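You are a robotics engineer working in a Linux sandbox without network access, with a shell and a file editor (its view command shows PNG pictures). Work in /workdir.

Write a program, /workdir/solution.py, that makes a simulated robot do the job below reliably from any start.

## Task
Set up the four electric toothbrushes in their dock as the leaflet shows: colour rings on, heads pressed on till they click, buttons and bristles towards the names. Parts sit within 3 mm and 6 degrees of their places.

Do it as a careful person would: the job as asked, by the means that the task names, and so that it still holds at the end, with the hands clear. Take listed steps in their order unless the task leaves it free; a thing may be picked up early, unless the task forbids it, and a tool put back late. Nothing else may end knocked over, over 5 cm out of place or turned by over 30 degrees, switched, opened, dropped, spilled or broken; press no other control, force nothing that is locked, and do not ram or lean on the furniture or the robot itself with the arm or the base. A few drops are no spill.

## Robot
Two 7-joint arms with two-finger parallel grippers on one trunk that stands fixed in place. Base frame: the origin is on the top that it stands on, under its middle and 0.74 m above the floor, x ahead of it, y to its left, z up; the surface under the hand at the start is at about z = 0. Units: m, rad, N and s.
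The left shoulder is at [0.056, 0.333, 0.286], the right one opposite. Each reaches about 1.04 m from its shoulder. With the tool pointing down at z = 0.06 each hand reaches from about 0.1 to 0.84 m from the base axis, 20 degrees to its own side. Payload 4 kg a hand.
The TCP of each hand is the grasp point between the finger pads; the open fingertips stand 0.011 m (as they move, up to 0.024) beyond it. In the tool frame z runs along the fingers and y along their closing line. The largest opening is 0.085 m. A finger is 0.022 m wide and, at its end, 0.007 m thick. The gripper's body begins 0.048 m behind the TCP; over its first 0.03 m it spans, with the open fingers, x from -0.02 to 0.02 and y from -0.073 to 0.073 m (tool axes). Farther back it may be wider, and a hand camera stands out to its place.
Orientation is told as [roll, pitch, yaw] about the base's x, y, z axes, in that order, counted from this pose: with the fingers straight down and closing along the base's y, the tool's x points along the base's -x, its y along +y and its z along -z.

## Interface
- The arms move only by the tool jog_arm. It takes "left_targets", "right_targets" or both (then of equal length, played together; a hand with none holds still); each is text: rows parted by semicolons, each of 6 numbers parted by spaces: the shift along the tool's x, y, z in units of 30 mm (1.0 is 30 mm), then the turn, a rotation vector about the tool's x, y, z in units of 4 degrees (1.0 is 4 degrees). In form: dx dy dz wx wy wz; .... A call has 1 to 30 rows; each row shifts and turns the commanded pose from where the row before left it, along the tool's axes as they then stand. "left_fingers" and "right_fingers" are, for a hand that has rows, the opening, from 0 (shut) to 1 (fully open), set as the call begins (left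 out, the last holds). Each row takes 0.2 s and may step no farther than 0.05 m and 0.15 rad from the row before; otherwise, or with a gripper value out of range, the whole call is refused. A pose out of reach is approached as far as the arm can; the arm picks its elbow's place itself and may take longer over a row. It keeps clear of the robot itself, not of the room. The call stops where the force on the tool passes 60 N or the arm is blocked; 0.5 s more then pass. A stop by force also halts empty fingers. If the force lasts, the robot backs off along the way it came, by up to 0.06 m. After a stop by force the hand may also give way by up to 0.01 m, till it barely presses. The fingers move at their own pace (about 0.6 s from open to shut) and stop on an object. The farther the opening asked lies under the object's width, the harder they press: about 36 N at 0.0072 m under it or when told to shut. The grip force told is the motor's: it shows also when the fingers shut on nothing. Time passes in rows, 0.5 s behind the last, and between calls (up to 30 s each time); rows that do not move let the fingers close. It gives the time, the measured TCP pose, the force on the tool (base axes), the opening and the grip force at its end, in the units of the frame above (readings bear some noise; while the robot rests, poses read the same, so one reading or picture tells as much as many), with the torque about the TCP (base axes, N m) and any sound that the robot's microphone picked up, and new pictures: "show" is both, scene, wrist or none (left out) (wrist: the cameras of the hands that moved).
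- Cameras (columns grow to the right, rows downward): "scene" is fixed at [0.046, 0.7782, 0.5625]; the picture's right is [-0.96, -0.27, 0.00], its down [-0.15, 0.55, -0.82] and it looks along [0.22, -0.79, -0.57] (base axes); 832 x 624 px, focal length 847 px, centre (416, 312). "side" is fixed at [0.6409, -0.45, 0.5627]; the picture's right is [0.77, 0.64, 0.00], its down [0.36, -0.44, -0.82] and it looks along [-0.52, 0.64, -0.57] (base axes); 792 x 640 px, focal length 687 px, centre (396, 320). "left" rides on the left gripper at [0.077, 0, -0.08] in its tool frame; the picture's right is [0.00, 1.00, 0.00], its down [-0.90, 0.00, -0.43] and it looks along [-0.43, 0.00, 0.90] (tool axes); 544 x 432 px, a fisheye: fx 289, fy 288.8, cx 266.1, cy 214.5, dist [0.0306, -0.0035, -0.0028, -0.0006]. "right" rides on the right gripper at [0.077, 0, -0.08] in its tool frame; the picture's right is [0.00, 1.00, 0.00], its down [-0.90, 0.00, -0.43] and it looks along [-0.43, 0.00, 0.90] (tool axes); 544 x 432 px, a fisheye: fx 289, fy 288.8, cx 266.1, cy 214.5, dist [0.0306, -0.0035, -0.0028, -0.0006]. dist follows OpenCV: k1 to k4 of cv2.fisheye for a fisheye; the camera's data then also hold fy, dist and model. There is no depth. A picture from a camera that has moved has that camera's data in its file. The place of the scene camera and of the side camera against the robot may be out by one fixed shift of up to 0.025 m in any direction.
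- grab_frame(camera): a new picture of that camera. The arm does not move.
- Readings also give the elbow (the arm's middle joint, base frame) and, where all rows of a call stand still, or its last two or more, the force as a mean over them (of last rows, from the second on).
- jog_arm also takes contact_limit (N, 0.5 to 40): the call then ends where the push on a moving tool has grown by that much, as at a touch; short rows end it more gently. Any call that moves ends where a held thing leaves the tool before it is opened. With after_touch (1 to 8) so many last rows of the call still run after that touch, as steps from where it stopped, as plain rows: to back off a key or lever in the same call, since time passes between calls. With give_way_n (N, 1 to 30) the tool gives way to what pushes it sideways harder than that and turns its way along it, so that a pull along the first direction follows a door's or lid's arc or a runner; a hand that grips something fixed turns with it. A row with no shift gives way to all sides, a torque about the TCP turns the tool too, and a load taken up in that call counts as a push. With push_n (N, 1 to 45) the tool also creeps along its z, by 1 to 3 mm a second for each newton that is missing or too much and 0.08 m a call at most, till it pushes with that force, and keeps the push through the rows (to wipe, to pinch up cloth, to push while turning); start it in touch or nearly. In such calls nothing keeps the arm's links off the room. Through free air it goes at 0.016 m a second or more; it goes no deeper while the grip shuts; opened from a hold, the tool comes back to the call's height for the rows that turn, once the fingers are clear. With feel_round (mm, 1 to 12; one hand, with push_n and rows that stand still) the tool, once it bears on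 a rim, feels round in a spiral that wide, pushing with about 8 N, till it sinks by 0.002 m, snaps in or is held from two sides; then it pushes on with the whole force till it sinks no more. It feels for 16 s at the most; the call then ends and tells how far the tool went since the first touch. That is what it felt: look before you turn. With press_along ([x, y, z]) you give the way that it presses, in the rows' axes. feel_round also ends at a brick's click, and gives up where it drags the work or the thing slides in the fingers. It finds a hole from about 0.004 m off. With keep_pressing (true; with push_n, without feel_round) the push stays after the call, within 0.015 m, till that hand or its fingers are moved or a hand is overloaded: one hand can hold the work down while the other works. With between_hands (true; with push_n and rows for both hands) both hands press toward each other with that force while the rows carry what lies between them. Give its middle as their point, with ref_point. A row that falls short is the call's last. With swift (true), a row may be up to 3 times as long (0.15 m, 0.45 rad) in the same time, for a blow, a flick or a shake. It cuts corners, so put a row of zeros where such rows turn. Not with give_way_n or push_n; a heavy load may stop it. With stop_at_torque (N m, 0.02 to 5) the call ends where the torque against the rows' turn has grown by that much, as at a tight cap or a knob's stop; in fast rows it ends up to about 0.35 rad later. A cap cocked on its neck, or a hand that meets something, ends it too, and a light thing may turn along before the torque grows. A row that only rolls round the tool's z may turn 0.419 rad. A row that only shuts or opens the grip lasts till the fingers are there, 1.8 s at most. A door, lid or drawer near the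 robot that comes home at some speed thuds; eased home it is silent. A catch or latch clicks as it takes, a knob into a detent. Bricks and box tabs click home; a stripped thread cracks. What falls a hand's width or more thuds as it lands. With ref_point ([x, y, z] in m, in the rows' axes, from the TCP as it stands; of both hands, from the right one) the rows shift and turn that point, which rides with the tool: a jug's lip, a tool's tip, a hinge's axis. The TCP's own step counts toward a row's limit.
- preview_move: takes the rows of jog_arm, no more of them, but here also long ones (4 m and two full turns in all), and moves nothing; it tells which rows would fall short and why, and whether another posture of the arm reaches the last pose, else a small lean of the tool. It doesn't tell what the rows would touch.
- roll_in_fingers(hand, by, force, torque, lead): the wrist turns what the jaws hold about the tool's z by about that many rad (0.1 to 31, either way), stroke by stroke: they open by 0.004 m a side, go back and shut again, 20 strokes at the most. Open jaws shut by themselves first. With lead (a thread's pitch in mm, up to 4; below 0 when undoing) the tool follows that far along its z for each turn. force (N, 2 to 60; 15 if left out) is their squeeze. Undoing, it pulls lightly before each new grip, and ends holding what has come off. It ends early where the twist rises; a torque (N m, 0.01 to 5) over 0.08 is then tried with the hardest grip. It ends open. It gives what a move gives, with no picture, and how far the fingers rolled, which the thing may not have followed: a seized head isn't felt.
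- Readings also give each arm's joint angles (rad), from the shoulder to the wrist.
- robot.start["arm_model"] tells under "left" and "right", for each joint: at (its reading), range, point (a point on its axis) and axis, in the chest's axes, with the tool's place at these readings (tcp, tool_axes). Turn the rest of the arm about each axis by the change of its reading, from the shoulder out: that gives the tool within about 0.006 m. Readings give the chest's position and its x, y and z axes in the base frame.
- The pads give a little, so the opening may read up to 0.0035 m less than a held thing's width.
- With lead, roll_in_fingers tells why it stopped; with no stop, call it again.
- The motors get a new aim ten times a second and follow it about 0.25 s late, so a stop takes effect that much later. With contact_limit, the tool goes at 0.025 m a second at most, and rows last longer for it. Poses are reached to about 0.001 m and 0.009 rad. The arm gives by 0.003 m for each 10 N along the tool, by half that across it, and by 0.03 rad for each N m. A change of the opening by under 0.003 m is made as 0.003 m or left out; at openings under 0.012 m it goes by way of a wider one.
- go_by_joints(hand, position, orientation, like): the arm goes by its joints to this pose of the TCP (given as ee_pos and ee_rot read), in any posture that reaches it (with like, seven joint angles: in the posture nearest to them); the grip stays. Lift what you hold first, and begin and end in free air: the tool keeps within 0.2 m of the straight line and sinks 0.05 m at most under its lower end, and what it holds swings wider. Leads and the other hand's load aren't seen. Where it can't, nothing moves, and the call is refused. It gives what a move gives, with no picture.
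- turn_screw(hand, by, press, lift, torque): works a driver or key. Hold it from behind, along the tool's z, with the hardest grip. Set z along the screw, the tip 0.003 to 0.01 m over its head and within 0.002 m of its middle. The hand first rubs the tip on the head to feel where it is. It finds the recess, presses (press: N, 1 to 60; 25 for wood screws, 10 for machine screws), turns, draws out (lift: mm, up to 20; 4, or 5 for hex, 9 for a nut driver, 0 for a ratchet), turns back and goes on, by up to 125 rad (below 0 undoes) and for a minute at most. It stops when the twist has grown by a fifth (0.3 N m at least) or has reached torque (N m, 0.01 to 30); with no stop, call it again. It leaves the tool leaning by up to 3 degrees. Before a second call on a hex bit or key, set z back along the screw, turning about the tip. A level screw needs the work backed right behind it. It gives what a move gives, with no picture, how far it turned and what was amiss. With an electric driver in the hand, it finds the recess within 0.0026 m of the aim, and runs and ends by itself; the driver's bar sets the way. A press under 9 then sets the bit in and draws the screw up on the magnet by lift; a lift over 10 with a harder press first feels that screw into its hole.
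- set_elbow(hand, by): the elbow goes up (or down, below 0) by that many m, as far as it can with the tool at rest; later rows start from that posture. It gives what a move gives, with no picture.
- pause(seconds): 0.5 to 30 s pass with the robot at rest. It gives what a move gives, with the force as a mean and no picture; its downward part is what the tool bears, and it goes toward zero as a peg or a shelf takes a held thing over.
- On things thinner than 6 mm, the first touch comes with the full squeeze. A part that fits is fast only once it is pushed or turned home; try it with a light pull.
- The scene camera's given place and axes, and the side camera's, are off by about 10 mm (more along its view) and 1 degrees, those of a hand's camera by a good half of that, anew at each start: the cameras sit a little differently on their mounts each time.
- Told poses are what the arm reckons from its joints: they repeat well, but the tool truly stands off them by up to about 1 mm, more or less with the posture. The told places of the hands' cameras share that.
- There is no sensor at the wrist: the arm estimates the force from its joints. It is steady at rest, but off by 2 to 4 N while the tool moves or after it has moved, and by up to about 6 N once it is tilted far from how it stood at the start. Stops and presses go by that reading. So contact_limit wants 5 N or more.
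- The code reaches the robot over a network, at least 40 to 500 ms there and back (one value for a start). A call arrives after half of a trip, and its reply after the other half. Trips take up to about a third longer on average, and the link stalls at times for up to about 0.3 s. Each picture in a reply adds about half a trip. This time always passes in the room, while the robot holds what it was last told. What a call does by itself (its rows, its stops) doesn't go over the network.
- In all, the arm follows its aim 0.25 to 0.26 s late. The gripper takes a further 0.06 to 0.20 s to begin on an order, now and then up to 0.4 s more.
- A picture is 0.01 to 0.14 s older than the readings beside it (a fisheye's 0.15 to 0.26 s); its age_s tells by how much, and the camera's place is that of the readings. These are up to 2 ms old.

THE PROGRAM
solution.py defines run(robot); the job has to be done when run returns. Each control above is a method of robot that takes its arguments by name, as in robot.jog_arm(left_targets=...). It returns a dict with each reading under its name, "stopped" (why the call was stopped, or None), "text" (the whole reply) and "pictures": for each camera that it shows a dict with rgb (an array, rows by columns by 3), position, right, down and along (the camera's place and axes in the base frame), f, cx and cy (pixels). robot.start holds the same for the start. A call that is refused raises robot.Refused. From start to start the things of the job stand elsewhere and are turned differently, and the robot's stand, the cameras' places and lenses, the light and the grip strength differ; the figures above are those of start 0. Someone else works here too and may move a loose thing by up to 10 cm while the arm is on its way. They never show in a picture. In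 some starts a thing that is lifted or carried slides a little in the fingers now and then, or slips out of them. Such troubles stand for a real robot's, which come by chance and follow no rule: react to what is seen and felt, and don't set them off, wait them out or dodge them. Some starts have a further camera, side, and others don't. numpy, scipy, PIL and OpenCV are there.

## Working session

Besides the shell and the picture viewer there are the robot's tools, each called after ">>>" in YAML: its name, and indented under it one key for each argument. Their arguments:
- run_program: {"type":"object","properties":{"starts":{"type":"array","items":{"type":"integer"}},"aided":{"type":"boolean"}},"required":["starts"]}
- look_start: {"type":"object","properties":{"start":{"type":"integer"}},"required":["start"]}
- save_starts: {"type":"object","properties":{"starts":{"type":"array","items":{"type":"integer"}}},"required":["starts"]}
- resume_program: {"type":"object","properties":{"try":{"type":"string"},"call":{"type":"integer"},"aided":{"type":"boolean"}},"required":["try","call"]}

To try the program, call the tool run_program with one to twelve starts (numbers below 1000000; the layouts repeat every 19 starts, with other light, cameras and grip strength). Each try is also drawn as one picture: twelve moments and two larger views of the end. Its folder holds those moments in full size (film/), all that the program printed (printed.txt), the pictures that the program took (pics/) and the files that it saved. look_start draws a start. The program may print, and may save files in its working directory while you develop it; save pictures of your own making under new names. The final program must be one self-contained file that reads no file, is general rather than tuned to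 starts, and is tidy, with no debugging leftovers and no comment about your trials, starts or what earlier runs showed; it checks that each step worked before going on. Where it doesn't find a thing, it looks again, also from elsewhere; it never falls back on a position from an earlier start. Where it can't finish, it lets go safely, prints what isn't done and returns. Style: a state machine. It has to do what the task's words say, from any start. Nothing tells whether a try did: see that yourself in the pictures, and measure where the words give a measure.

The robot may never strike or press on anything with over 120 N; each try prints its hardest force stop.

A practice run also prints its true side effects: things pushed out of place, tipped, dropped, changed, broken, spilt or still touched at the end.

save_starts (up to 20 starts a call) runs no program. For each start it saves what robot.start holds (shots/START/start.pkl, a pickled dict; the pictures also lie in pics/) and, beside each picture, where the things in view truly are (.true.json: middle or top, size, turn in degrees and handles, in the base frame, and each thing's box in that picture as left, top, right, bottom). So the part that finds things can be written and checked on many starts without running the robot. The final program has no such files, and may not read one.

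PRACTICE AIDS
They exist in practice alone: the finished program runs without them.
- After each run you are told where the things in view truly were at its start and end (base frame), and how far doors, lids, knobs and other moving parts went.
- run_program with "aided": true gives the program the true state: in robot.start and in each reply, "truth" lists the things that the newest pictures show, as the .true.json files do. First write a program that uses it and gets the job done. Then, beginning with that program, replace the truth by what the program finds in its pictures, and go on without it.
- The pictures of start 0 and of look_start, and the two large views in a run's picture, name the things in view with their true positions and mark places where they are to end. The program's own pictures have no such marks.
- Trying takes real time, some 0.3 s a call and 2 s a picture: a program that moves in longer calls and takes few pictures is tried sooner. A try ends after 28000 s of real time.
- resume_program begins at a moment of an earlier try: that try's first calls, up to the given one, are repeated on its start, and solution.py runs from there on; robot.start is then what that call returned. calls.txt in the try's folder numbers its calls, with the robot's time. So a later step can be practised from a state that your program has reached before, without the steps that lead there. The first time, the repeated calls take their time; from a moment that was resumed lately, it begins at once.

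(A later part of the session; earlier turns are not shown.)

```bash
cd /workdir && ls -la . src dev dev/tmp tmp 2>/dev/null | head -120 && wc -l src/*.py && cat src/a_head.py src/b_kin.py
```

```text
.:
total 40
drwxr-xr-x  9 agent agent 4096 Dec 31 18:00 .
drwxr-xr-x 22 root  root  4096 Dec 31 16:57 ..
drwxr-xr-x  3 agent agent 4096 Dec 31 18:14 dev
drwxr-xr-x  2 agent agent 4096 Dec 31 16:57 pics
drwxr-xr-x 25 agent agent 4096 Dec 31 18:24 runs
drwxr-xr-x 21 agent agent 4096 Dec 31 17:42 shots
-rw-r--r--  1 agent agent  969 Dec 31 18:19 solution.py
drwxr-xr-x  2 agent agent 4096 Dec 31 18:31 src
drwxr-xr-x  3 agent agent 4096 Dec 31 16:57 start0
drwxr-xr-x  2 agent agent 4096 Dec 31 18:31 tmp

dev:
total 84
drwxr-xr-x 3 agent agent  4096 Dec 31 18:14 .
drwxr-xr-x 9 agent agent  4096 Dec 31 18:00 ..
drwxr-xr-x 2 agent agent  4096 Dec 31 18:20 __pycache__
-rw-r--r-- 1 agent agent  2819 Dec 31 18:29 data.py
-rw-r--r-- 1 agent agent   981 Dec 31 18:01 harness.py
-rw-r--r-- 1 agent agent 48595 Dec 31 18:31 k.py
-rw-r--r-- 1 agent agent  2489 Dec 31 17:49 kin0.py
-rw-r--r-- 1 agent agent   508 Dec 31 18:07 lay.py
-rw-r--r-- 1 agent agent  3582 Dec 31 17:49 lib0.py
-rw-r--r-- 1 agent agent  2534 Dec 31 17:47 vis0.py

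src:
total 68
drwxr-xr-x 2 agent agent  4096 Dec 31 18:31 .
drwxr-xr-x 9 agent agent  4096 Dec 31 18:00 ..
-rw-r--r-- 1 agent agent  3474 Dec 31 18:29 a_head.py
-rw-r--r-- 1 agent agent 15046 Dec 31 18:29 b_kin.py
-rw-r--r-- 1 agent agent  5230 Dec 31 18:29 c_hand.py
-rw-r--r-- 1 agent agent  5705 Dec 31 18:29 d_view.py
-rw-r--r-- 1 agent agent  9842 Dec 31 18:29 e_fit.py
-rw-r--r-- 1 agent agent  7505 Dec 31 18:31 f_find.py
-rw-r--r-- 1 agent agent  1793 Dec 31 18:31 g_parts.py

tmp:
total 9580
drwxr-xr-x 2 agent agent    4096 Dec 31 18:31 .
drwxr-xr-x 9 agent agent    4096 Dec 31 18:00 ..
-rw-r--r-- 1 agent agent  116331 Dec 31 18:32 a.png
-rw-r--r-- 1 agent agent   97878 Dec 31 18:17 b.png
-rw-r--r-- 1 agent agent    1725 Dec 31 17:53 cal.py
-rw-r--r-- 1 agent agent    3069 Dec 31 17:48 fitdock.py
-rw-r--r-- 1 agent agent     772 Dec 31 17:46 lg.py
-rw-r--r-- 1 agent agent 2820816 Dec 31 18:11 m0.png
-rw-r--r-- 1 agent agent 3800885 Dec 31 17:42 m1.png
-rw-r--r-- 1 agent agent 2874392 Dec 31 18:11 m2.png
-rw-r--r-- 1 agent agent       5 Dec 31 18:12 mem.pid
-rw-r--r-- 1 agent agent     112 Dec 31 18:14 mem.txt
-rw-r--r-- 1 agent agent     654 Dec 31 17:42 mont.py
-rw-r--r-- 1 agent agent    2801 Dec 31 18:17 mounts.pkl
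-rw-r--r-- 1 agent agent     696 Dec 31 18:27 old.py
-rw-r--r-- 1 agent agent    1573 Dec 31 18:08 plotlay.py
-rw-r--r-- 1 agent agent    1111 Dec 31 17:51 rect.py
-rw-r--r-- 1 agent agent     580 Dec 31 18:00 t1.py
-rw-r--r-- 1 agent agent    2616 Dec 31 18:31 t10.py
-rw-r--r-- 1 agent agent     546 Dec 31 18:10 t2.py
-rw-r--r-- 1 agent agent     858 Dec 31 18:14 t3.py
-rw-r--r-- 1 agent agent     968 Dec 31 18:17 t4.py
-rw-r--r-- 1 agent agent     774 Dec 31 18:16 t5.py
-rw-r--r-- 1 agent agent    2335 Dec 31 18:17 t6.py
-rw-r--r-- 1 agent agent     855 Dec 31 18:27 t7.py
-rw-r--r-- 1 agent agent    1266 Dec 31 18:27 t8.py
-rw-r--r-- 1 agent agent     735 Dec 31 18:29 t9.py
-rw-r--r-- 1 agent agent     280 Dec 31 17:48 x0.npy
  112 src/a_head.py
  275 src/b_kin.py
  110 src/c_hand.py
  121 src/d_view.py
  183 src/e_fit.py
  156 src/f_find.py
   50 src/g_parts.py
 1007 total
"""Sets up four electric toothbrushes in their dock: handles, then colour rings, then heads.

Lengths are in metres, angles in radians, poses are (position, axes) in the base frame.
A part's z runs up its axis from its foot; its front (button, bristles, names) faces its -y.
"""
import math

import cv2
import numpy as np
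from scipy import ndimage
from scipy.spatial.transform import Rotation

# ---------------------------------------------------------------- the product, as on the leaflet

BRUSHES = (("black", "red"), ("white", "purple"), ("pink", "yellow"), ("green", "blue"))

DOCK_HALF = (0.1275, 0.045)
DOCK_TOP, RIM_TOP = 0.020, 0.034
SOCKETS = np.array([[(k - 1.5) * 0.06, 0.008, DOCK_TOP] for k in range(4)])
DOTS = SOCKETS + [-0.014, -0.036, 0.0]
HOLDER_HALF = (0.085, 0.025)
HOLDER_TOP = 0.012
PEGS = np.array([[(k - 1.5) * 0.04, 0.0, HOLDER_TOP] for k in range(4)])
LEAFLET_HALF, LEAFLET_DEPTH, LEAFLET_TOP = 0.21, 0.155, 0.265

SHOULDER, NECK_TOP, SHAFT_TOP = 0.140, 0.148, 0.170
RING_HEIGHT, RING_OUTER, RING_INNER = 0.008, 0.0084, 0.0063
HEAD_LENGTH, DISC_AT, DISC_RADIUS = 0.077, 0.070, 0.007
HANDLE_PROFILE = ((0.0, 0.0135), (0.110, 0.0135), (0.126, 0.0125), (SHOULDER, 0.009))
HEAD_PROFILE = ((0.0, 0.007), (0.020, 0.0065), (0.050, 0.0036), (0.063, 0.0036))

# Each kind of part as capsules (from, to, radius) along its axis.
BULK = {
    "handle": ((0.0135, 0.115, 0.0135), (0.115, 0.138, 0.0105), (0.138, 0.167, 0.004)),
    "ring": ((0.004, 0.0041, 0.009),),
    "head": ((0.007, 0.060, 0.007), (0.068, 0.070, 0.0085)),
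}

# ---------------------------------------------------------------- geometry

UP = np.array([0.0, 0.0, 1.0])
FRONT = np.array([0.0, -1.0, 0.0])
TOOL_DOWN = np.diag([-1.0, 1.0, -1.0])


def turn(vector):
    """Rotation matrices for rotation vectors."""
    vector = np.asarray(vector, float)
    return Rotation.from_rotvec(vector.reshape(-1, 3)).as_matrix().reshape(vector.shape[:-1] + (3, 3))


def turn_of(matrix):
    """Rotation vectors for rotation matrices."""
    return Rotation.from_matrix(matrix.reshape(-1, 3, 3)).as_rotvec().reshape(matrix.shape[:-1])


def about_y(angle):
    return turn(np.multiply.outer(angle, [0.0, 1.0, 0.0]))


def about_z(angle):
    return turn(np.multiply.outer(angle, UP))


def tool_axes(yaw, pitch):
    """The tool pointing down, its fingers swung ahead by pitch, then turned by yaw."""
    return about_z(yaw) @ about_y(-np.asarray(pitch)) @ TOOL_DOWN


def apply(matrix, vector):
    return (matrix @ np.asarray(vector)[..., None])[..., 0]


def inverse(matrix):
    return np.swapaxes(matrix, -1, -2)


def length(vector):
    return np.linalg.norm(vector, axis=-1)


def unit(vector):
    return vector / (length(vector)[..., None] + 1e-12)


def wrap(angle):
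    return (angle + math.pi) % (2 * math.pi) - math.pi


def yaw_of(axes):
    return math.atan2(axes[1, 0] - axes[0, 1], axes[0, 0] + axes[1, 1])


def frame_along(way):
    """Axes whose z points that way, and whose x is level."""
    level = unit(np.cross(UP, way) + [1e-7, 0, 0])
    return np.stack([level, np.cross(way, level), way], -1)


def grid(*ranges):
    """Every combination of the values, one per row."""
    return np.stack(np.meshgrid(*ranges, indexing="ij"), -1).reshape(-1, len(ranges))


def circle(count):
    angle = np.arange(count) * 2 * math.pi / count
    return np.stack([np.cos(angle), np.sin(angle), np.zeros(count)], -1)


class Trouble(Exception):
    """A step that did not work out."""


# ---------------------------------------------------------------- kinematics and clearance

FINGERTIP = 0.024
OPEN = 0.085
JOINT_MARGIN = 0.28
CAMERA_PLACE = np.array([0.077, 0.0, -0.08])
CAMERA_AXES = about_y(-0.4442) @ about_z(math.pi / 2)


def hand_spheres(opening):
    """The gripper as spheres (x, y, z, radius) in the tool's frame, safety margins included."""
    half = opening / 2
    finger = [(x, half + 0.004, 0.020, 0.0055) for x in (-0.007, 0.007)]
    finger += [(x, half + 0.0075, z, 0.010) for x in (-0.004, 0.004) for z in (0.010, 0.0, -0.010)]
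    finger += [(x, half + y, -0.023, 0.013) for x in (-0.006, 0.006) for y in (0.010, 0.027)]
    finger += [(0.0, half + 0.029 + (0.033 - half) * s, -0.030 - 0.038 * s, 0.014) for s in (0.2, 0.6, 1.0)]
    finger += [(x, half / 2 + 0.010, -0.040, 0.014) for x in (-0.010, 0.010)]
    finger += [(0.0, 0.042, -0.080, 0.020), (0.0, 0.018, -0.067, 0.026), (0.066, 0.022, -0.148, 0.034)]
    body = [(0.0, 0.0, -z, 0.050) for z in (0.115, 0.15, 0.19, 0.23, 0.27)]
    body += [(-0.040, 0.0, -0.098, 0.034), (0.083, 0.0, -0.093, 0.029)]
    return np.array(finger + [(x, -y, z, r) for x, y, z, r in finger] + body)


def hand_boxes(opening):
    """What the hand's camera sees of the gripper, as boxes (middle, half size) in the tool's frame."""
    half = opening / 2
    tip = FINGERTIP - 0.057 + math.sqrt(0.057 ** 2 - (half - 0.005) ** 2)
    finger = [((0, half + 0.004, tip - 0.019), (0.0118, 0.0045, 0.0198)),
              ((0, half + 0.012, tip - 0.032), (0.0118, 0.005, 0.016)),
              ((0, half + 0.021, tip - 0.064), (0.019, 0.017, 0.027)),
              ((0, 0.035, -0.097), (0.021, 0.036, 0.04))]
    return [(np.array(middle) * (1, side, 1), size) for middle, size in finger for side in (1, -1)]


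def from_segment(points, start, end):
    along = end - start
    share = np.clip(((points - start) * along).sum(-1) / (along * along).sum(-1), 0, 1)
    return length(points - start - share[..., None] * along)


class Space:
    """Solid things: what an arm has to keep clear of, and what a camera cannot see through."""

    def __init__(self, *others):
        self.capsules = [capsule for other in others for capsule in other.capsules]
        self.boxes = [box for other in others for box in other.boxes]
        self.fields = [field for other in others for field in other.fields]

    def add_capsule(self, start, end, radius):
        self.capsules.append([*start, *end, radius])

    def add_box(self, middle, axes, half):
        self.boxes.append((np.asarray(middle), axes, np.asarray(half)))

    def distance(self, points):
        flat = points.reshape(-1, 3)
        parts = [self._distance(flat[i:i + 8000]) for i in range(0, len(flat), 8000)]
        return np.concatenate(parts + [[]]).reshape(points.shape[:-1])

    def _distance(self, points):
        table = np.array(self.capsules)
        start, along, radius = table[:, :3], table[:, 3:6] - table[:, :3], table[:, 6]
        way = unit(along)
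        ahead = points @ way.T - (start * way).sum(1)
        share = np.clip(ahead, 0, length(along))
        square = (points ** 2).sum(1)[:, None] - 2 * points @ start.T + (start ** 2).sum(1)
        nearest = (np.sqrt(np.abs(square - share * (2 * ahead - share))) - radius).min(1)
        for middle, axes, half in self.boxes:
            beyond = np.abs((points - middle) @ axes) - half
            nearest = np.minimum(nearest, length(np.maximum(beyond, 0)) + np.minimum(beyond.max(1), 0))
        for field in self.fields:
            nearest = np.minimum(nearest, field(points))
        return nearest

    def depth(self, eye, rays):
        """How far the eye sees along each ray."""
        depth = np.full(len(rays), np.inf)
        for *ends, radius in self.capsules:
            start, end = np.reshape(ends, (2, 3))
            way = unit(end - start)
            slant = rays @ way
            share = ((eye - start) @ way - slant * (rays @ (eye - start))) / (1.000001 - slant ** 2)
            nearest = start + np.clip(share, 0, length(end - start))[:, None] * way - eye
            ahead = (nearest * rays).sum(1)
            inside = radius ** 2 + ahead ** 2 - (nearest ** 2).sum(1)
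            depth = np.where((inside > 0) & (ahead > 0), np.minimum(depth, ahead - np.sqrt(np.abs(inside))), depth)
        for middle, axes, half in self.boxes:
            shares = (np.array([-half, half])[:, None] - (eye - middle) @ axes) / (rays @ axes + 1e-12)
            enters, leaves = shares.min(0).max(1), shares.max(0).min(1)
            depth = np.where((enters < leaves) & (leaves > 0), np.minimum(depth, enters), depth)
        return depth

    def hides(self, eye, points):
        return self.depth(eye, unit(points - eye)) < length(points - eye)

    def hand_room(self, position, axes, spheres):
        """Least clearance of the hand at each pose; the fingertips may come down to the table."""
        centres = position[..., None, :] + spheres[:, :3] @ inverse(axes)
        over_table = np.where(spheres[:, 2] > -0.015, 1.0, centres[..., 2])
        return (np.minimum(self.distance(centres), over_table) - spheres[:, 3]).min(-1)


class Chain:
    """The seven joints of one arm; every method takes many postures at once."""

    def __init__(self, start, side):
        model = start["arm_model"][side]
        origin, chest = np.array(start["chest position"]), np.array(start["chest axes"]).T
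        self.rest = np.array(model["at"])
        self.low, self.high = np.array(model["range"]).T
        self.points = np.array(model["point"]) @ chest.T + origin
        self.axes = unit(np.array(model["axis"]) @ chest.T)
        self.tcp = chest @ model["tcp"] + origin
        self.tool = turn(turn_of(chest @ np.array(model["tool_axes"]).T))
        self.cross = np.array([np.cross(np.eye(3), axis) for axis in self.axes])
        tip, self.straight_tool, points, axes = self.forward(np.zeros(7))
        self.signs = np.sign(axes[np.arange(7), [2, 1, 2, 1, 2, 1, 2]])
        self.foot = np.append(points[0, :2], 0.0)
        self.shoulder = self.foot + UP * points[1, 2]
        self.upper, self.fore, self.hand = np.diff([*points[[1, 3, 5], 2], tip[2]])

    def forward(self, joints):
        """The tool's position and axes, and the joints' points and axes."""
        change = np.asarray(joints) - self.rest
        rotation = np.broadcast_to(np.eye(3), change.shape[:-1] + (3, 3))
        shift = np.zeros(change.shape[:-1] + (3,))
        points, axes = [], []
        for i, cross in enumerate(self.cross):
            points.append(rotation @ self.points[i] + shift)
            axes.append(rotation @ self.axes[i])
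            angle = change[..., i, None, None]
            rotation = rotation @ (np.eye(3) + np.sin(angle) * cross + (1 - np.cos(angle)) * (cross @ cross))
            shift = points[-1] - rotation @ self.points[i]
        return rotation @ self.tcp + shift, rotation @ self.tool, np.stack(points, -2), np.stack(axes, -2)

    def follow(self, joints, position, axes, rounds=2):
        """The postures reached on going to nearby poses with the least joint motion, and the miss."""
        for _ in range(rounds):
            tip, tool, points, pins = self.forward(joints)
            twist = np.cross(inverse(tool), inverse(axes)).sum(-2) / 2
            miss = np.concatenate([position - tip, twist], -1)
            columns = np.concatenate([np.cross(pins, tip[..., None, :] - points), pins], -1)
            pull = np.linalg.solve(inverse(columns) @ columns + 1e-5 * np.eye(6), miss[..., None])
            joints = joints + np.clip((columns @ pull)[..., 0], -0.5, 0.5)
        return joints, length(miss)

    def slack(self, joints):
        """Distance from the ends of the joints' ranges, past the margin."""
        return np.minimum(joints - self.low, self.high - joints).min(-1) - JOINT_MARGIN

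    def postures(self, position, axes):
        """Elbow-up postures for poses, and for each the number of its pose."""
        swivels = np.radians([-75, -50, -25, 0, 25, 50, 75])
        index, swivel, flip_shoulder, flip_wrist = grid(np.arange(len(position)), swivels, [1, -1], [1, -1]).T
        index = index.astype(int)
        reach = position[index] - self.hand * axes[index, :, 2] - self.shoulder
        span, way = length(reach), unit(reach)
        cosine = np.clip((span ** 2 + self.upper ** 2 - self.fore ** 2) / (2 * span * self.upper), -1, 1)
        aside = unit(np.cross(UP, way))
        bulge = np.cos(swivel)[:, None] * np.cross(way, aside) + np.sin(swivel)[:, None] * aside
        upper = cosine[:, None] * way + np.sqrt(1 - cosine ** 2)[:, None] * bulge
        hinge = np.cross(bulge, way)
        bend = np.arccos(np.clip((unit(reach - self.upper * upper) * upper).sum(-1), -1, 1))
        frame = np.stack([np.cross(hinge, upper), hinge, upper], -1)
        wrist = inverse(frame @ about_y(bend)) @ axes[index] @ self.straight_tool.T
        joints = np.column_stack([self._angles(frame, flip_shoulder), bend, self._angles(wrist, flip_wrist)])
        joints *= self.signs
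        keep = self.slack(joints) > -0.03
        joints, miss = self.follow(joints[keep], position[index[keep]], axes[index[keep]], 3)
        good = (miss < 1e-3) & (self.slack(joints) > 0)
        return joints[good], index[keep][good]

    @staticmethod
    def _angles(matrix, flip):
        """The turns about z, y and z that make up the matrices."""
        return np.column_stack([np.arctan2(flip * matrix[:, 1, 2], flip * matrix[:, 0, 2]),
                                flip * np.arccos(np.clip(matrix[:, 2, 2], -1, 1)),
                                np.arctan2(flip * matrix[:, 2, 1], -flip * matrix[:, 2, 0])])

    def links(self, joints):
        """The arm in one posture as capsules (start, end, radius)."""
        tip, tool, points, pins = self.forward(joints)
        return [(self.foot, self.shoulder, 0.048),
                (self.shoulder - 0.012 * pins[1], self.shoulder + 0.012 * pins[1], 0.048),
                (points[1], points[3], 0.047), (points[3], points[5], 0.055),
                (points[5], tip - 0.1 * tool[:, 2], 0.05),
                (tip - 0.14 * tool[:, 2] + 0.02 * tool[:, 0], tip - 0.05 * tool[:, 2], 0.085)]

    def arm_room(self, joints, space):
        """Least clearance of the links from the space, and of the hand from its own arm."""
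        tip, tool, points, _ = self.forward(joints)
        shoulder, elbow, wrist = (points[..., i, None, :] for i in (1, 3, 5))
        centres = np.concatenate([shoulder + (elbow - shoulder) * np.linspace(0.3, 1, 5)[:, None],
                                  elbow + (wrist - elbow) * np.linspace(0.25, 1, 4)[:, None]], -2)
        radii = np.array([0.075, 0.075, 0.075, 0.075, 0.09, 0.07, 0.065, 0.065, 0.08])
        outside = (np.minimum(space.distance(centres), centres[..., 2] - 0.15) - radii).min(-1)
        hand = np.array([[0, 0, 0.0], [0, 0, -0.06], [0.05, 0, -0.12], [0, 0, -0.14], [0, 0, -0.22]])
        hand = tip[..., None, :] + hand @ inverse(tool)
        own = np.minimum(from_segment(hand, self.foot, self.shoulder), from_segment(hand, shoulder, elbow))
        return np.minimum(outside, (own - [0.095, 0.135, 0.12, 0.115, 0.115]).min(-1))

    def room(self, joints, space, spheres):
        tip, tool, _, _ = self.forward(joints)
        return np.minimum(self.arm_room(joints, space), space.hand_room(tip, tool, spheres))

    def stations(self, position, axes, rise, space, spheres):
        """For each pose, the cost of working there and the best posture at the top of the way down to it.

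        The hand comes straight down by rise. Poses that cannot be served cost infinitely much.
        """
        rise = np.broadcast_to(rise, len(position))
        costs, tops = np.full(len(position), np.inf), np.zeros((len(position), 7))
        shares = np.linspace(0, 1, int(rise.max() / 0.012) + 1)
        room = space.hand_room(position, axes, spheres)
        open_ = np.flatnonzero(room > 0)
        column = position[open_] + (shares[:, None] * rise[open_])[..., None] * UP
        room[open_] = space.hand_room(column, axes[open_], spheres).min(0)
        open_ = np.flatnonzero(room > 0)
        if not len(open_):
            return costs, tops
        joints, index = self.postures(position[open_], axes[open_])
        index = open_[index]
        slack, arm = np.full(len(index), np.inf), np.full(len(index), np.inf)
        for share in np.linspace(0, 1, math.ceil(rise.max() / 0.06) + 1):
            joints, miss = self.follow(joints, position[index] + np.outer(share * rise[index], UP), axes[index])
            slack = np.minimum(slack, self.slack(joints))
            arm = np.minimum(arm, self.arm_room(joints, space))
            keep = (slack > 0) & (arm > 0) & (miss < 0.02)
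            joints, index, slack, arm = joints[keep], index[keep], slack[keep], arm[keep]
        elbow = self.forward(joints)[2][:, 3, 2]
        cost = (2.5 * np.exp(-room[index] / 0.006) + 1.5 * np.exp(-arm / 0.025) + np.exp(-slack / 0.15)
                + 2.0 * np.maximum(0.6 - elbow, 0) + 0.25 * (np.abs(joints[:, 2]) + np.abs(joints[:, 4])))
        for i in np.argsort(-cost):
            costs[index[i]], tops[index[i]] = cost[i], joints[i]
        return costs, tops

    def route(self, start, goal, space, spheres):
        """Postures from start to goal that are joined by clear straight lines in joint space."""
        need = min(0.008, self.room(np.array([start, goal]), space, spheres).min() - 0.003)

        def clear(a, b):
            line = np.linspace(a, b, int(np.abs(b - a).max() / 0.05) + 2)
            return all(self.room(part, space, spheres).min() > need for part in (line[::5], line))

        if clear(start, goal):
            return [start, goal]
        rng = np.random.default_rng(0)
        vias = start + rng.uniform(0, 1, (1500, 1)) * (goal - start)
        vias += rng.normal(size=vias.shape) * rng.uniform(0.1, 0.9, (len(vias), 1))
        vias = np.concatenate([vias] + [self._raised(end) for end in (start, goal)])
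        vias = vias[self.slack(vias) > -0.15]
        vias = vias[self.room(vias, space, spheres) > 0.015]
        vias = vias[np.argsort(length(vias - start) + length(vias - goal))]
        from_start, to_goal = [], []
        for via in vias[:250]:
            first, second = clear(start, via), clear(via, goal)
            if first and second:
                return [start, via, goal]
            from_start += [via] * first
            to_goal += [via] * second
        for a in from_start[:15]:
            for b in to_goal[:15]:
                if clear(a, b):
                    return [start, a, b, goal]
        raise Trouble("no clear way for the arm")

    def _raised(self, joints):
        """Postures with the tool straight above where it is in the given one."""
        tip, tool, _, _ = self.forward(joints)
        found = [joints]
        for height in (0.04, 0.08, 0.12, 0.16):
            found.append(self.follow(found[-1], tip + height * UP, tool)[0])
        return np.array(found[1:])
```

```bash
cd /workdir && cat src/c_hand.py src/d_view.py
```

```text
# ---------------------------------------------------------------- motion

class Dropped(Trouble):
    """The held part has left the fingers."""


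class Hand:
    """One arm with its gripper and camera."""

    def __init__(self, robot, side):
        self.robot, self.side = robot, side
        self.chain = Chain(robot.start, side)
        self.mount = np.zeros(6)
        self.table_tint = np.array([0.31, -0.29, 4.6])
        self.offsets = []
        self.note(robot.start)
        self.aim = self.pose
        self.asked = self.opening

    def note(self, reply):
        """Takes in the readings of a reply; poses are told in the frame that the camera's place is told in."""
        read = {key[len(self.side) + 1:]: value for key, value in reply.items() if key.startswith(self.side + "_")}
        self.joints = np.array(read["joint angles"])
        self.opening = read["width"]
        self.force = np.array(read.get("mean force", read["force"]))
        position = np.array(read["ee_pos"])
        axes = Rotation.from_euler("xyz", read["ee_rot"]).as_matrix() @ TOOL_DOWN
        picture = reply.get("pictures", {}).get(self.side)
        if picture is not None:
            self.view = View(picture, self)
            seen_position, seen_axes = self.view.tool
            self.offsets.append([*(seen_position - position), *turn_of(seen_axes @ axes.T)])
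        offset = np.median(self.offsets[-9:], 0) if self.offsets else np.zeros(6)
        self.pose = position + offset[:3], turn(offset[3:]) @ axes
        self.reply = reply
        return reply

    def _rows(self, position, axes, step):
        start, start_axes = self.aim
        spin = turn_of(start_axes.T @ axes)
        count = max(1, math.ceil(length(position - start) / step), math.ceil(length(spin) / min(0.14, 6 * step)))
        shifts = [(start_axes @ turn(spin * i / count)).T @ (position - start) / count for i in range(count)]
        return [[*shift / 0.03, *np.degrees(spin / count) / 4] for shift in shifts]

    @staticmethod
    def _text(rows):
        return "; ".join(" ".join(f"{value:.5f}" for value in row) for row in rows)

    def _jog(self, rows, **options):
        try:
            reply = self.robot.jog_arm(**{self.side + "_targets": self._text(rows)}, **options)
        except self.robot.Refused as refusal:
            raise Trouble(f"the move was refused: {refusal}") from None
        return self.note(reply)

    def can_reach(self, position, axes):
        rows = self._text(self._rows(position, axes, 0.045))
        return "fall short" not in self.robot.preview_move(**{self.side + "_targets": rows})["text"]

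    def glide(self, position, axes, step=0.04, touch=None, look=False):
        """Goes straight to a pose. With touch, ends at that force and tells whether it did."""
        rows = self._rows(position, axes, step) + [[0] * 6] * (3 if look else 0)
        for i in range(0, len(rows), 30):
            options = {"contact_limit": touch} if touch else {}
            if look and i + 30 >= len(rows):
                options["show"] = "wrist"
            stopped = self._jog(rows[i:i + 30], **options)["stopped"]
            if stopped:
                self.aim = self.pose
                if touch and "force" in stopped:
                    return True
                raise (Trouble if "force" in stopped or "block" in stopped else Dropped)(stopped)
        astray = length(self.pose[0] - position) > 0.002 or length(turn_of(self.pose[1].T @ axes)) > 0.02
        self.aim = self.pose if astray else (position, axes)
        return False

    def look(self):
        self._jog([[0] * 6] * 2, show="wrist")
        return self.view

    def fingers(self, opening):
        self.asked = opening
        self._jog([[0] * 6], **{self.side + "_fingers": min(1.0, opening / OPEN)})

    def travel(self, goal, space, spheres):
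        """Goes to a posture by a clear way."""
        stops = self.chain.route(self.joints, goal, space, spheres)
        for start, end in zip(stops, stops[1:]):
            for joints in self._legs(start, end):
                position, axes, _, _ = self.chain.forward(joints)
                angles = Rotation.from_matrix(axes @ TOOL_DOWN).as_euler("xyz")
                try:
                    reply = self.robot.go_by_joints(hand=self.side, position=position.tolist(),
                                                    orientation=angles.tolist(), like=joints.tolist())
                except self.robot.Refused as refusal:
                    raise Trouble(f"the way was refused: {refusal}") from None
                self.note(reply)
                self.aim = self.pose
                if reply["stopped"]:
                    raise (Trouble if "force" in reply["stopped"] else Dropped)(reply["stopped"])

    def _legs(self, start, end):
        """Cuts a line in joint space into legs along which the tool goes nearly straight."""
        tips = self.chain.forward(np.linspace(start, end, 13))[0]
        sags = min(tips[0, 2], tips[-1, 2]) - tips[:, 2].min() > 0.02
        if length(tips - np.linspace(tips[0], tips[-1], 13)).max() < 0.1 and not sags:
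            return [end]
        return self._legs(start, (start + end) / 2) + self._legs((start + end) / 2, end)



# ---------------------------------------------------------------- pictures

# Each colour as its hue, the leeway in hue (both in degrees), and its ranges of saturation and lightness.
COLOURS = {
    "table": (-38, 15, 0.19, 0.65, -1.4, 1.0),
    "wood": (-72, 24, 0.11, 0.45, 0.25, 9),
    "white": (0, 999, -1, 0.19, 0.10, 9),
    "black": (0, 999, -1, 0.36, -9, -0.65),
    "pink": (20, 18, 0.16, 9, -0.6, 9),
    "green": (-138, 28, 0.22, 9, -1.0, 9),
    "red": (-10, 14, 0.48, 9, -1.4, 0.7),
    "purple": (50, 20, 0.24, 9, -1.0, 0.9),
    "yellow": (-77, 17, 0.36, 9, -0.9, 1.0),
    "blue": (120, 26, 0.16, 9, -1.0, 0.75),
    "bristle": (158, 22, 0.17, 9, -0.9, 9),
}
TABLE_TINT = np.array([0.27, -0.21, 0.0])


def ramp(value, width):
    return np.clip(0.5 + value / width, 0, 1)


class View:
    """One picture of a hand's camera, with the place that it was taken from."""

    def __init__(self, picture, hand):
        self.hand = hand
        self.rgb = np.asarray(picture["rgb"])
        self.opening = hand.opening
        self.told_place = np.array(picture["position"], float)
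        self.told_axes = turn(turn_of(np.array([picture["right"], picture["down"], picture["along"]], float).T))
        self.focal = np.array([picture["f"], picture.get("fy", picture["f"])])
        self.centre = np.array([picture["cx"], picture["cy"]])
        self.bend = np.append(np.asarray(picture["dist"], float)[::-1], 1.0)
        axes = self.told_axes @ CAMERA_AXES.T
        self.tool = self.told_place - axes @ CAMERA_PLACE, axes
        self.size = np.array(self.rgb.shape[1::-1])
        self.smooth = cv2.GaussianBlur(self.rgb.astype(np.float32), (0, 0), 0.7)
        self.gripper = Space()
        for middle, half in hand_boxes(hand.opening):
            self.gripper.add_box(self.tool[0] + axes @ middle, axes, half)
        self.lattice = grid(np.arange(0.0, self.size[1], 4), np.arange(0.0, self.size[0], 4))[:, ::-1]
        self.depth = None
        self.tones = None

    @property
    def place(self):
        return self.told_place + self.told_axes @ self.hand.mount[:3]

    @property
    def axes(self):
        return self.told_axes @ turn(self.hand.mount[3:])

    def project(self, points):
        local = (points - self.place) @ self.axes
        aside = length(local[..., :2]) + 1e-12
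        angle = np.minimum(np.arctan2(aside, local[..., 2]), 1.6)
        return self.centre + self.focal * local[..., :2] * (angle * np.polyval(self.bend, angle ** 2) / aside)[..., None]

    def rays(self, pixels):
        flat = (pixels - self.centre) / self.focal
        angle = bent = length(flat) + 1e-12
        for _ in range(5):
            angle = bent / np.polyval(self.bend, angle ** 2)
        local = np.concatenate([flat * (np.sin(angle) / bent)[..., None], np.cos(angle)[..., None]], -1)
        return local @ self.axes.T

    def shows(self, pixels, margin):
        within = (pixels > margin).all(-1) & (pixels < self.size - 1 - margin).all(-1)
        return within & (length((pixels - self.centre) / self.focal) < 1.08)

    def on_level(self, pixels, height):
        """Where the pixels' rays meet the level plane at that height."""
        rays = self.rays(pixels)
        return self.place + rays * ((height - self.place[2]) / np.minimum(rays[..., 2:], -0.02))

    @staticmethod
    def sample(image, pixels):
        """The image's values at the pixels, zero outside of it."""
        flat = pixels.reshape(-1, 2).astype(np.float32)
        padded = np.concatenate([flat, np.zeros((1024 - len(flat) % 1024, 2), np.float32)]).reshape(-1, 1024, 2)
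        values = cv2.remap(image, padded, None, cv2.INTER_LINEAR).reshape((-1,) + image.shape[2:])
        return values[:len(flat)].reshape(pixels.shape[:-1] + image.shape[2:])

    def screen(self, space):
        """Notes what stands in the camera's way, besides its own gripper."""
        depth = Space(space, self.gripper).depth(self.place, self.rays(self.lattice))
        depth = np.where(self.shows(self.lattice, -1), np.minimum(depth, 3.0), 0).astype(np.float32)
        self.depth = depth.reshape(math.ceil(self.size[1] / 4), -1)

    def _tones(self):
        """Hue, saturation and lightness, with the table as the reference for the light's tint and strength."""
        logs = np.log(self.smooth + 8)
        tint = np.dstack([logs[..., 0] - logs[..., 1], logs[..., 2] - logs[..., 1], logs.mean(-1)])
        spots = self.on_level(self.lattice, 0.0)
        values = tint[::4, ::4].reshape(-1, 3)[self.sees(spots) & (length(spots - [0.28, -0.05, 0]) < 0.45)]
        brown = values[(values[:, 0] > 0.17) & (values[:, 1] < -0.1) & (np.abs(values[:, :2].sum(1)) < 0.22)]
        if len(brown) > 300:
            self.hand.table_tint = np.median(brown, 0)
        tint = tint - (self.hand.table_tint - TABLE_TINT).astype(np.float32)
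        return tint

    def sees(self, points):
        return self.sample(self.depth, self.project(points) / 4) > length(points - self.place)

    def tints(self, points):
        if self.tones is None:
            self.tones = self._tones()
        return self.sample(self.tones, self.project(points))

    def likeness(self, points, colour):
        """How well the picture has that colour at the points, from 0 to 1."""
        hue, leeway, palest, fullest, darkest, lightest = COLOURS[colour]
        red, blue, light = np.moveaxis(self.tints(points), -1, 0)
        saturation = np.hypot(red, blue)
        off = np.abs(np.degrees(wrap(np.arctan2(blue, red) - math.radians(hue))))
        return (ramp(leeway - off, 8) * ramp(saturation - palest, 0.08) * ramp(fullest - saturation, 0.08)
                * ramp(light - darkest, 0.3) * ramp(lightest - light, 0.3))
```

```bash
cd /workdir && cat src/e_fit.py
```

```text
# ---------------------------------------------------------------- fitting shapes to edges
#
# An outline is a table with one row per edge point, in the thing's own frame: the point, the direction
# across the edge as seen from the eye, and the shade (1: darker outside, -1: brighter outside, 0: either).

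def crease(eye, points, along, outward, shade):
    """The outline of an edge that is fixed on the thing."""
    across = unit(np.cross(along, points - eye))
    across *= np.sign((across * outward).sum(-1))[:, None]
    return np.column_stack([points, across, np.full(len(points), shade)])


def rim(eye, middle, radius, shade=0, count=32, facing=UP):
    """The edge round a cylinder's end, as far as the cylinder itself does not hide it."""
    spokes = circle(count) @ frame_along(facing).T
    points = middle + radius * spokes
    seen = (((eye - points) * spokes).sum(-1) > 0) | ((eye - middle) @ facing > 0)
    return crease(eye, points, np.cross(facing, spokes), spokes, shade)[seen]


def line(eye, start, end, outward, shade=0, count=20):
    return crease(eye, np.linspace(start, end, count), np.subtract(end, start), outward, shade)


def flanks(eye, profile, heights, shade=0):
    """The silhouette of a turned body whose profile is given as rows of height and radius."""
    levels, radii = np.transpose(profile)
    radius = np.interp(heights, levels, radii)
    slope = (np.interp(heights + 0.001, levels, radii) - np.interp(heights - 0.001, levels, radii)) / 0.002
    cosine = (radius + slope * (eye[2] - heights)) / max(length(eye[:2]), 1e-6)
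    seen = np.abs(cosine) < 0.97
    angle = math.atan2(eye[1], eye[0]) + np.outer([1, -1], np.arccos(cosine[seen])).ravel()
    radius, slope, heights = (np.tile(values[seen], 2) for values in (radius, slope, heights))
    across = unit(np.column_stack([np.cos(angle), np.sin(angle), -slope]))
    return np.column_stack([radius * np.cos(angle), radius * np.sin(angle), heights, across, np.full(len(angle), shade)])


class Edges:
    """The edges that one picture shows near a thing's outline."""

    def __init__(self, view, outline, pose, reach, cover):
        position, axes = pose
        table = outline((view.place - position) @ axes)
        points, across = position + table[:, :3] @ axes.T, table[:, 3:6] @ axes.T
        pixels = view.project(points)
        seen = view.shows(pixels, 4) & ~view.gripper.hides(view.place, points + 0.001 * across)
        if cover:
            seen &= ~cover.hides(view.place, points)
        points, across, pixels, shade = points[seen], across[seen], pixels[seen], table[seen, 6]
        normal = (view.project(points + 1e-4 * across) - pixels) / 1e-4
        self.view, self.points, self.pixels, self.normal = view, points, pixels, unit(normal)
        self.gain = across * length(normal)[:, None]
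        self.offset, self.found = self._search(shade, reach)

    def _search(self, shade, reach):
        steps = np.arange(-reach - 1, reach + 1.01, 0.25)
        colours = self.view.sample(self.view.smooth, self.pixels[:, None] + self.normal[:, None] * steps[:, None])
        fall = (colours[:, :-4] - colours[:, 4:]) / np.sqrt(colours[:, 2:-2].mean(-1, keepdims=True) + 30)
        strength = np.where(shade[:, None] == 0, length(fall), shade[:, None] * fall.sum(-1) / math.sqrt(3))
        left, middle, right, steps = strength[:, :-2], strength[:, 1:-1], strength[:, 2:], steps[3:-3]
        peaks = np.where((middle >= left) & (middle > right), middle, 0)
        best = (np.sqrt(np.abs(peaks)) * np.sign(peaks) * np.exp(-0.5 * (steps / reach) ** 2)).argmax(1)
        left, middle, right, peak = (values[np.arange(len(best)), best] for values in (left, middle, right, peaks))
        return steps[best] + 0.125 * (left - right) / np.minimum(left - 2 * middle + right, -1e-6), peak > 0.45

    def pose_columns(self, pivot, frame):
        """How the outline moves in the picture as the thing shifts and turns along the frame's axes."""
        return np.column_stack([self.gain @ frame, np.cross(self.points - pivot, self.gain) @ frame])


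def solve(columns, offsets, spread, gone, scale):
    """The robust least squares step, under a prior of that spread from which the estimate has gone so far."""
    step = np.zeros(len(spread))
    for width in (4 * scale, 2 * scale, scale, scale, scale):
        weight = 1 / (1 + ((offsets - columns @ step) / width) ** 2) ** 2
        information = columns.T @ (columns * weight[:, None]) + np.diag(spread ** -2.0)
        step = np.linalg.solve(information, columns.T @ (weight * offsets) - gone / spread ** 2)
    return step, information


class Fit:
    """A thing's pose, refined on the edges in some pictures.

    spread tells how far the first guess may be off: shifts and turns along the frame's axes, about the pivot.
    """

    def __init__(self, outline, pose, views, spread, reach=4.0, cover=None, frame=np.eye(3), pivot=None):
        position, axes = pose
        pivot = position if pivot is None else pivot
        gone = np.zeros(6)
        self.pose = pose
        for reach in np.geomspace(reach, 1.5, 5):
            edges = [Edges(view, outline, self.pose, reach, cover) for view in views]
            found = np.concatenate([e.found for e in edges])
            columns = np.concatenate([e.pose_columns(pivot + frame @ gone[:3], frame) for e in edges])
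            offsets = np.concatenate([e.offset for e in edges])
            step, information = solve(columns[found], offsets[found], np.array(spread), gone, 0.4 * reach)
            gone += step
            spin = turn(frame @ gone[3:])
            self.pose = pivot + frame @ gone[:3] + spin @ (position - pivot), spin @ axes
        self.agrees = found & (np.abs(offsets - columns @ step) < 0.8)
        self.count = int(self.agrees.sum())
        self.support = self.count / max(len(found), 1)
        self.doubt = np.sqrt(np.diag(np.linalg.inv(information)))
        self.edges = edges


def calibrate(views, outline, pose, cover, reach):
    """Finds how the cameras sit on the hands, and the pose of a thing on the table that their pictures show."""
    hands = list({view.hand.side: view.hand for view in views}.values())
    spread = np.concatenate([[0.02, 0.02, 0.0003, 0.001, 0.001, 0.1]] + [[0.006] * 3 + [0.012] * 3] * len(hands))
    for reach in np.geomspace(reach, 1.5, 7):
        columns, offsets = [], []
        for view in views:
            edges = Edges(view, outline, pose, reach, cover)
            mount = -edges.pose_columns(view.place, view.told_axes)
            block = [edges.pose_columns(pose[0], np.eye(3))] + [mount * (hand is view.hand) for hand in hands]
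            columns.append(np.hstack(block)[edges.found])
            offsets.append(edges.offset[edges.found])
        gone = np.concatenate([[0, 0, pose[0][2], *turn_of(pose[1] @ about_z(-yaw_of(pose[1])))[:2], 0]]
                              + [hand.mount for hand in hands])
        step, _ = solve(np.concatenate(columns) / 3, np.concatenate(offsets) / 3, spread, gone, 0.4 * reach / 3)
        pose = pose[0] + step[:3], turn(step[3:6]) @ pose[1]
        for hand, change in zip(hands, step[6:].reshape(-1, 6)):
            hand.mount = hand.mount + change
    return pose


def dock_outline(eye):
    parts = [rim(eye, dot, 0.0047, count=12) for dot in DOTS]
    for top in SOCKETS + UP * (RIM_TOP - DOCK_TOP):
        parts += [rim(eye, top, 0.0186, 1), rim(eye, top, 0.0142, -1)]
    return np.concatenate(parts)


def slab_outline(eye, half, corner, height, shade=1):
    """The silhouette of a flat block with rounded corners."""
    spokes = np.concatenate([circle(24), np.repeat(circle(4), 14, 0)]).round(9)
    slide = np.where(spokes == 0, np.append(np.zeros(24), np.tile(np.linspace(-1, 1, 14), 4))[:, None], np.sign(spokes))
    points = slide * [half[0] - corner, half[1] - corner, 0] + corner * spokes
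    points[:, 2] = np.where(((eye - points) * spokes).sum(-1) > 0, 0.3 * height, 0.9 * height)
    return crease(eye, points, np.cross(UP, spokes), spokes, shade)


def dock_body_outline(eye):
    return slab_outline(eye, DOCK_HALF, 0.027, DOCK_TOP)


def handle_outline(eye):
    return np.concatenate([flanks(eye, HANDLE_PROFILE, np.arange(0.006, 0.137, 0.004)),
                           flanks(eye, ((0, 0.002), (1, 0.002)), np.linspace(0.155, 0.167, 6)),
                           rim(eye, UP * 0.001, 0.0133, facing=-UP),
                           rim(eye, UP * SHOULDER, 0.009, count=24),
                           rim(eye, UP * NECK_TOP, 0.0046, count=12)])


def ring_outline(eye):
    return np.concatenate([rim(eye, UP * RING_HEIGHT, RING_OUTER), rim(eye, UP * RING_HEIGHT, RING_INNER, count=24),
                           rim(eye, UP * 0.0, RING_OUTER, facing=-UP),
                           flanks(eye, ((0, RING_OUTER), (1, RING_OUTER)), np.linspace(0.002, 0.006, 3))])


def head_outline(eye):
    disc = UP * DISC_AT
    return np.concatenate([flanks(eye, HEAD_PROFILE, np.arange(0.002, 0.056, 0.003)),
                           rim(eye, UP * 0.0005, 0.007, facing=-UP),
                           rim(eye, disc - 0.003 * FRONT, 0.0062, count=20, facing=-FRONT),
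                           rim(eye, disc + 0.0035 * FRONT, DISC_RADIUS, count=20, facing=FRONT),
                           rim(eye, disc + 0.011 * FRONT, 0.006, count=20, facing=FRONT)])


def holder_outline(eye):
    return slab_outline(eye, HOLDER_HALF, 0.018, HOLDER_TOP)


def leaflet_outline(eye):
    """The leaflet's frame lies in the middle of its lower edge."""
    slope = np.array([0, LEAFLET_DEPTH, LEAFLET_TOP])
    corner = np.array([LEAFLET_HALF, 0, 0.002])
    sides = [line(eye, corner * (side, 1, 1), corner * (side, 1, 1) + 0.5 * slope, (side, 0, 0), 1) for side in (1, -1)]
    return np.concatenate(sides + [line(eye, corner * (-1, 1, 1), corner, FRONT, 1, count=40)])
```

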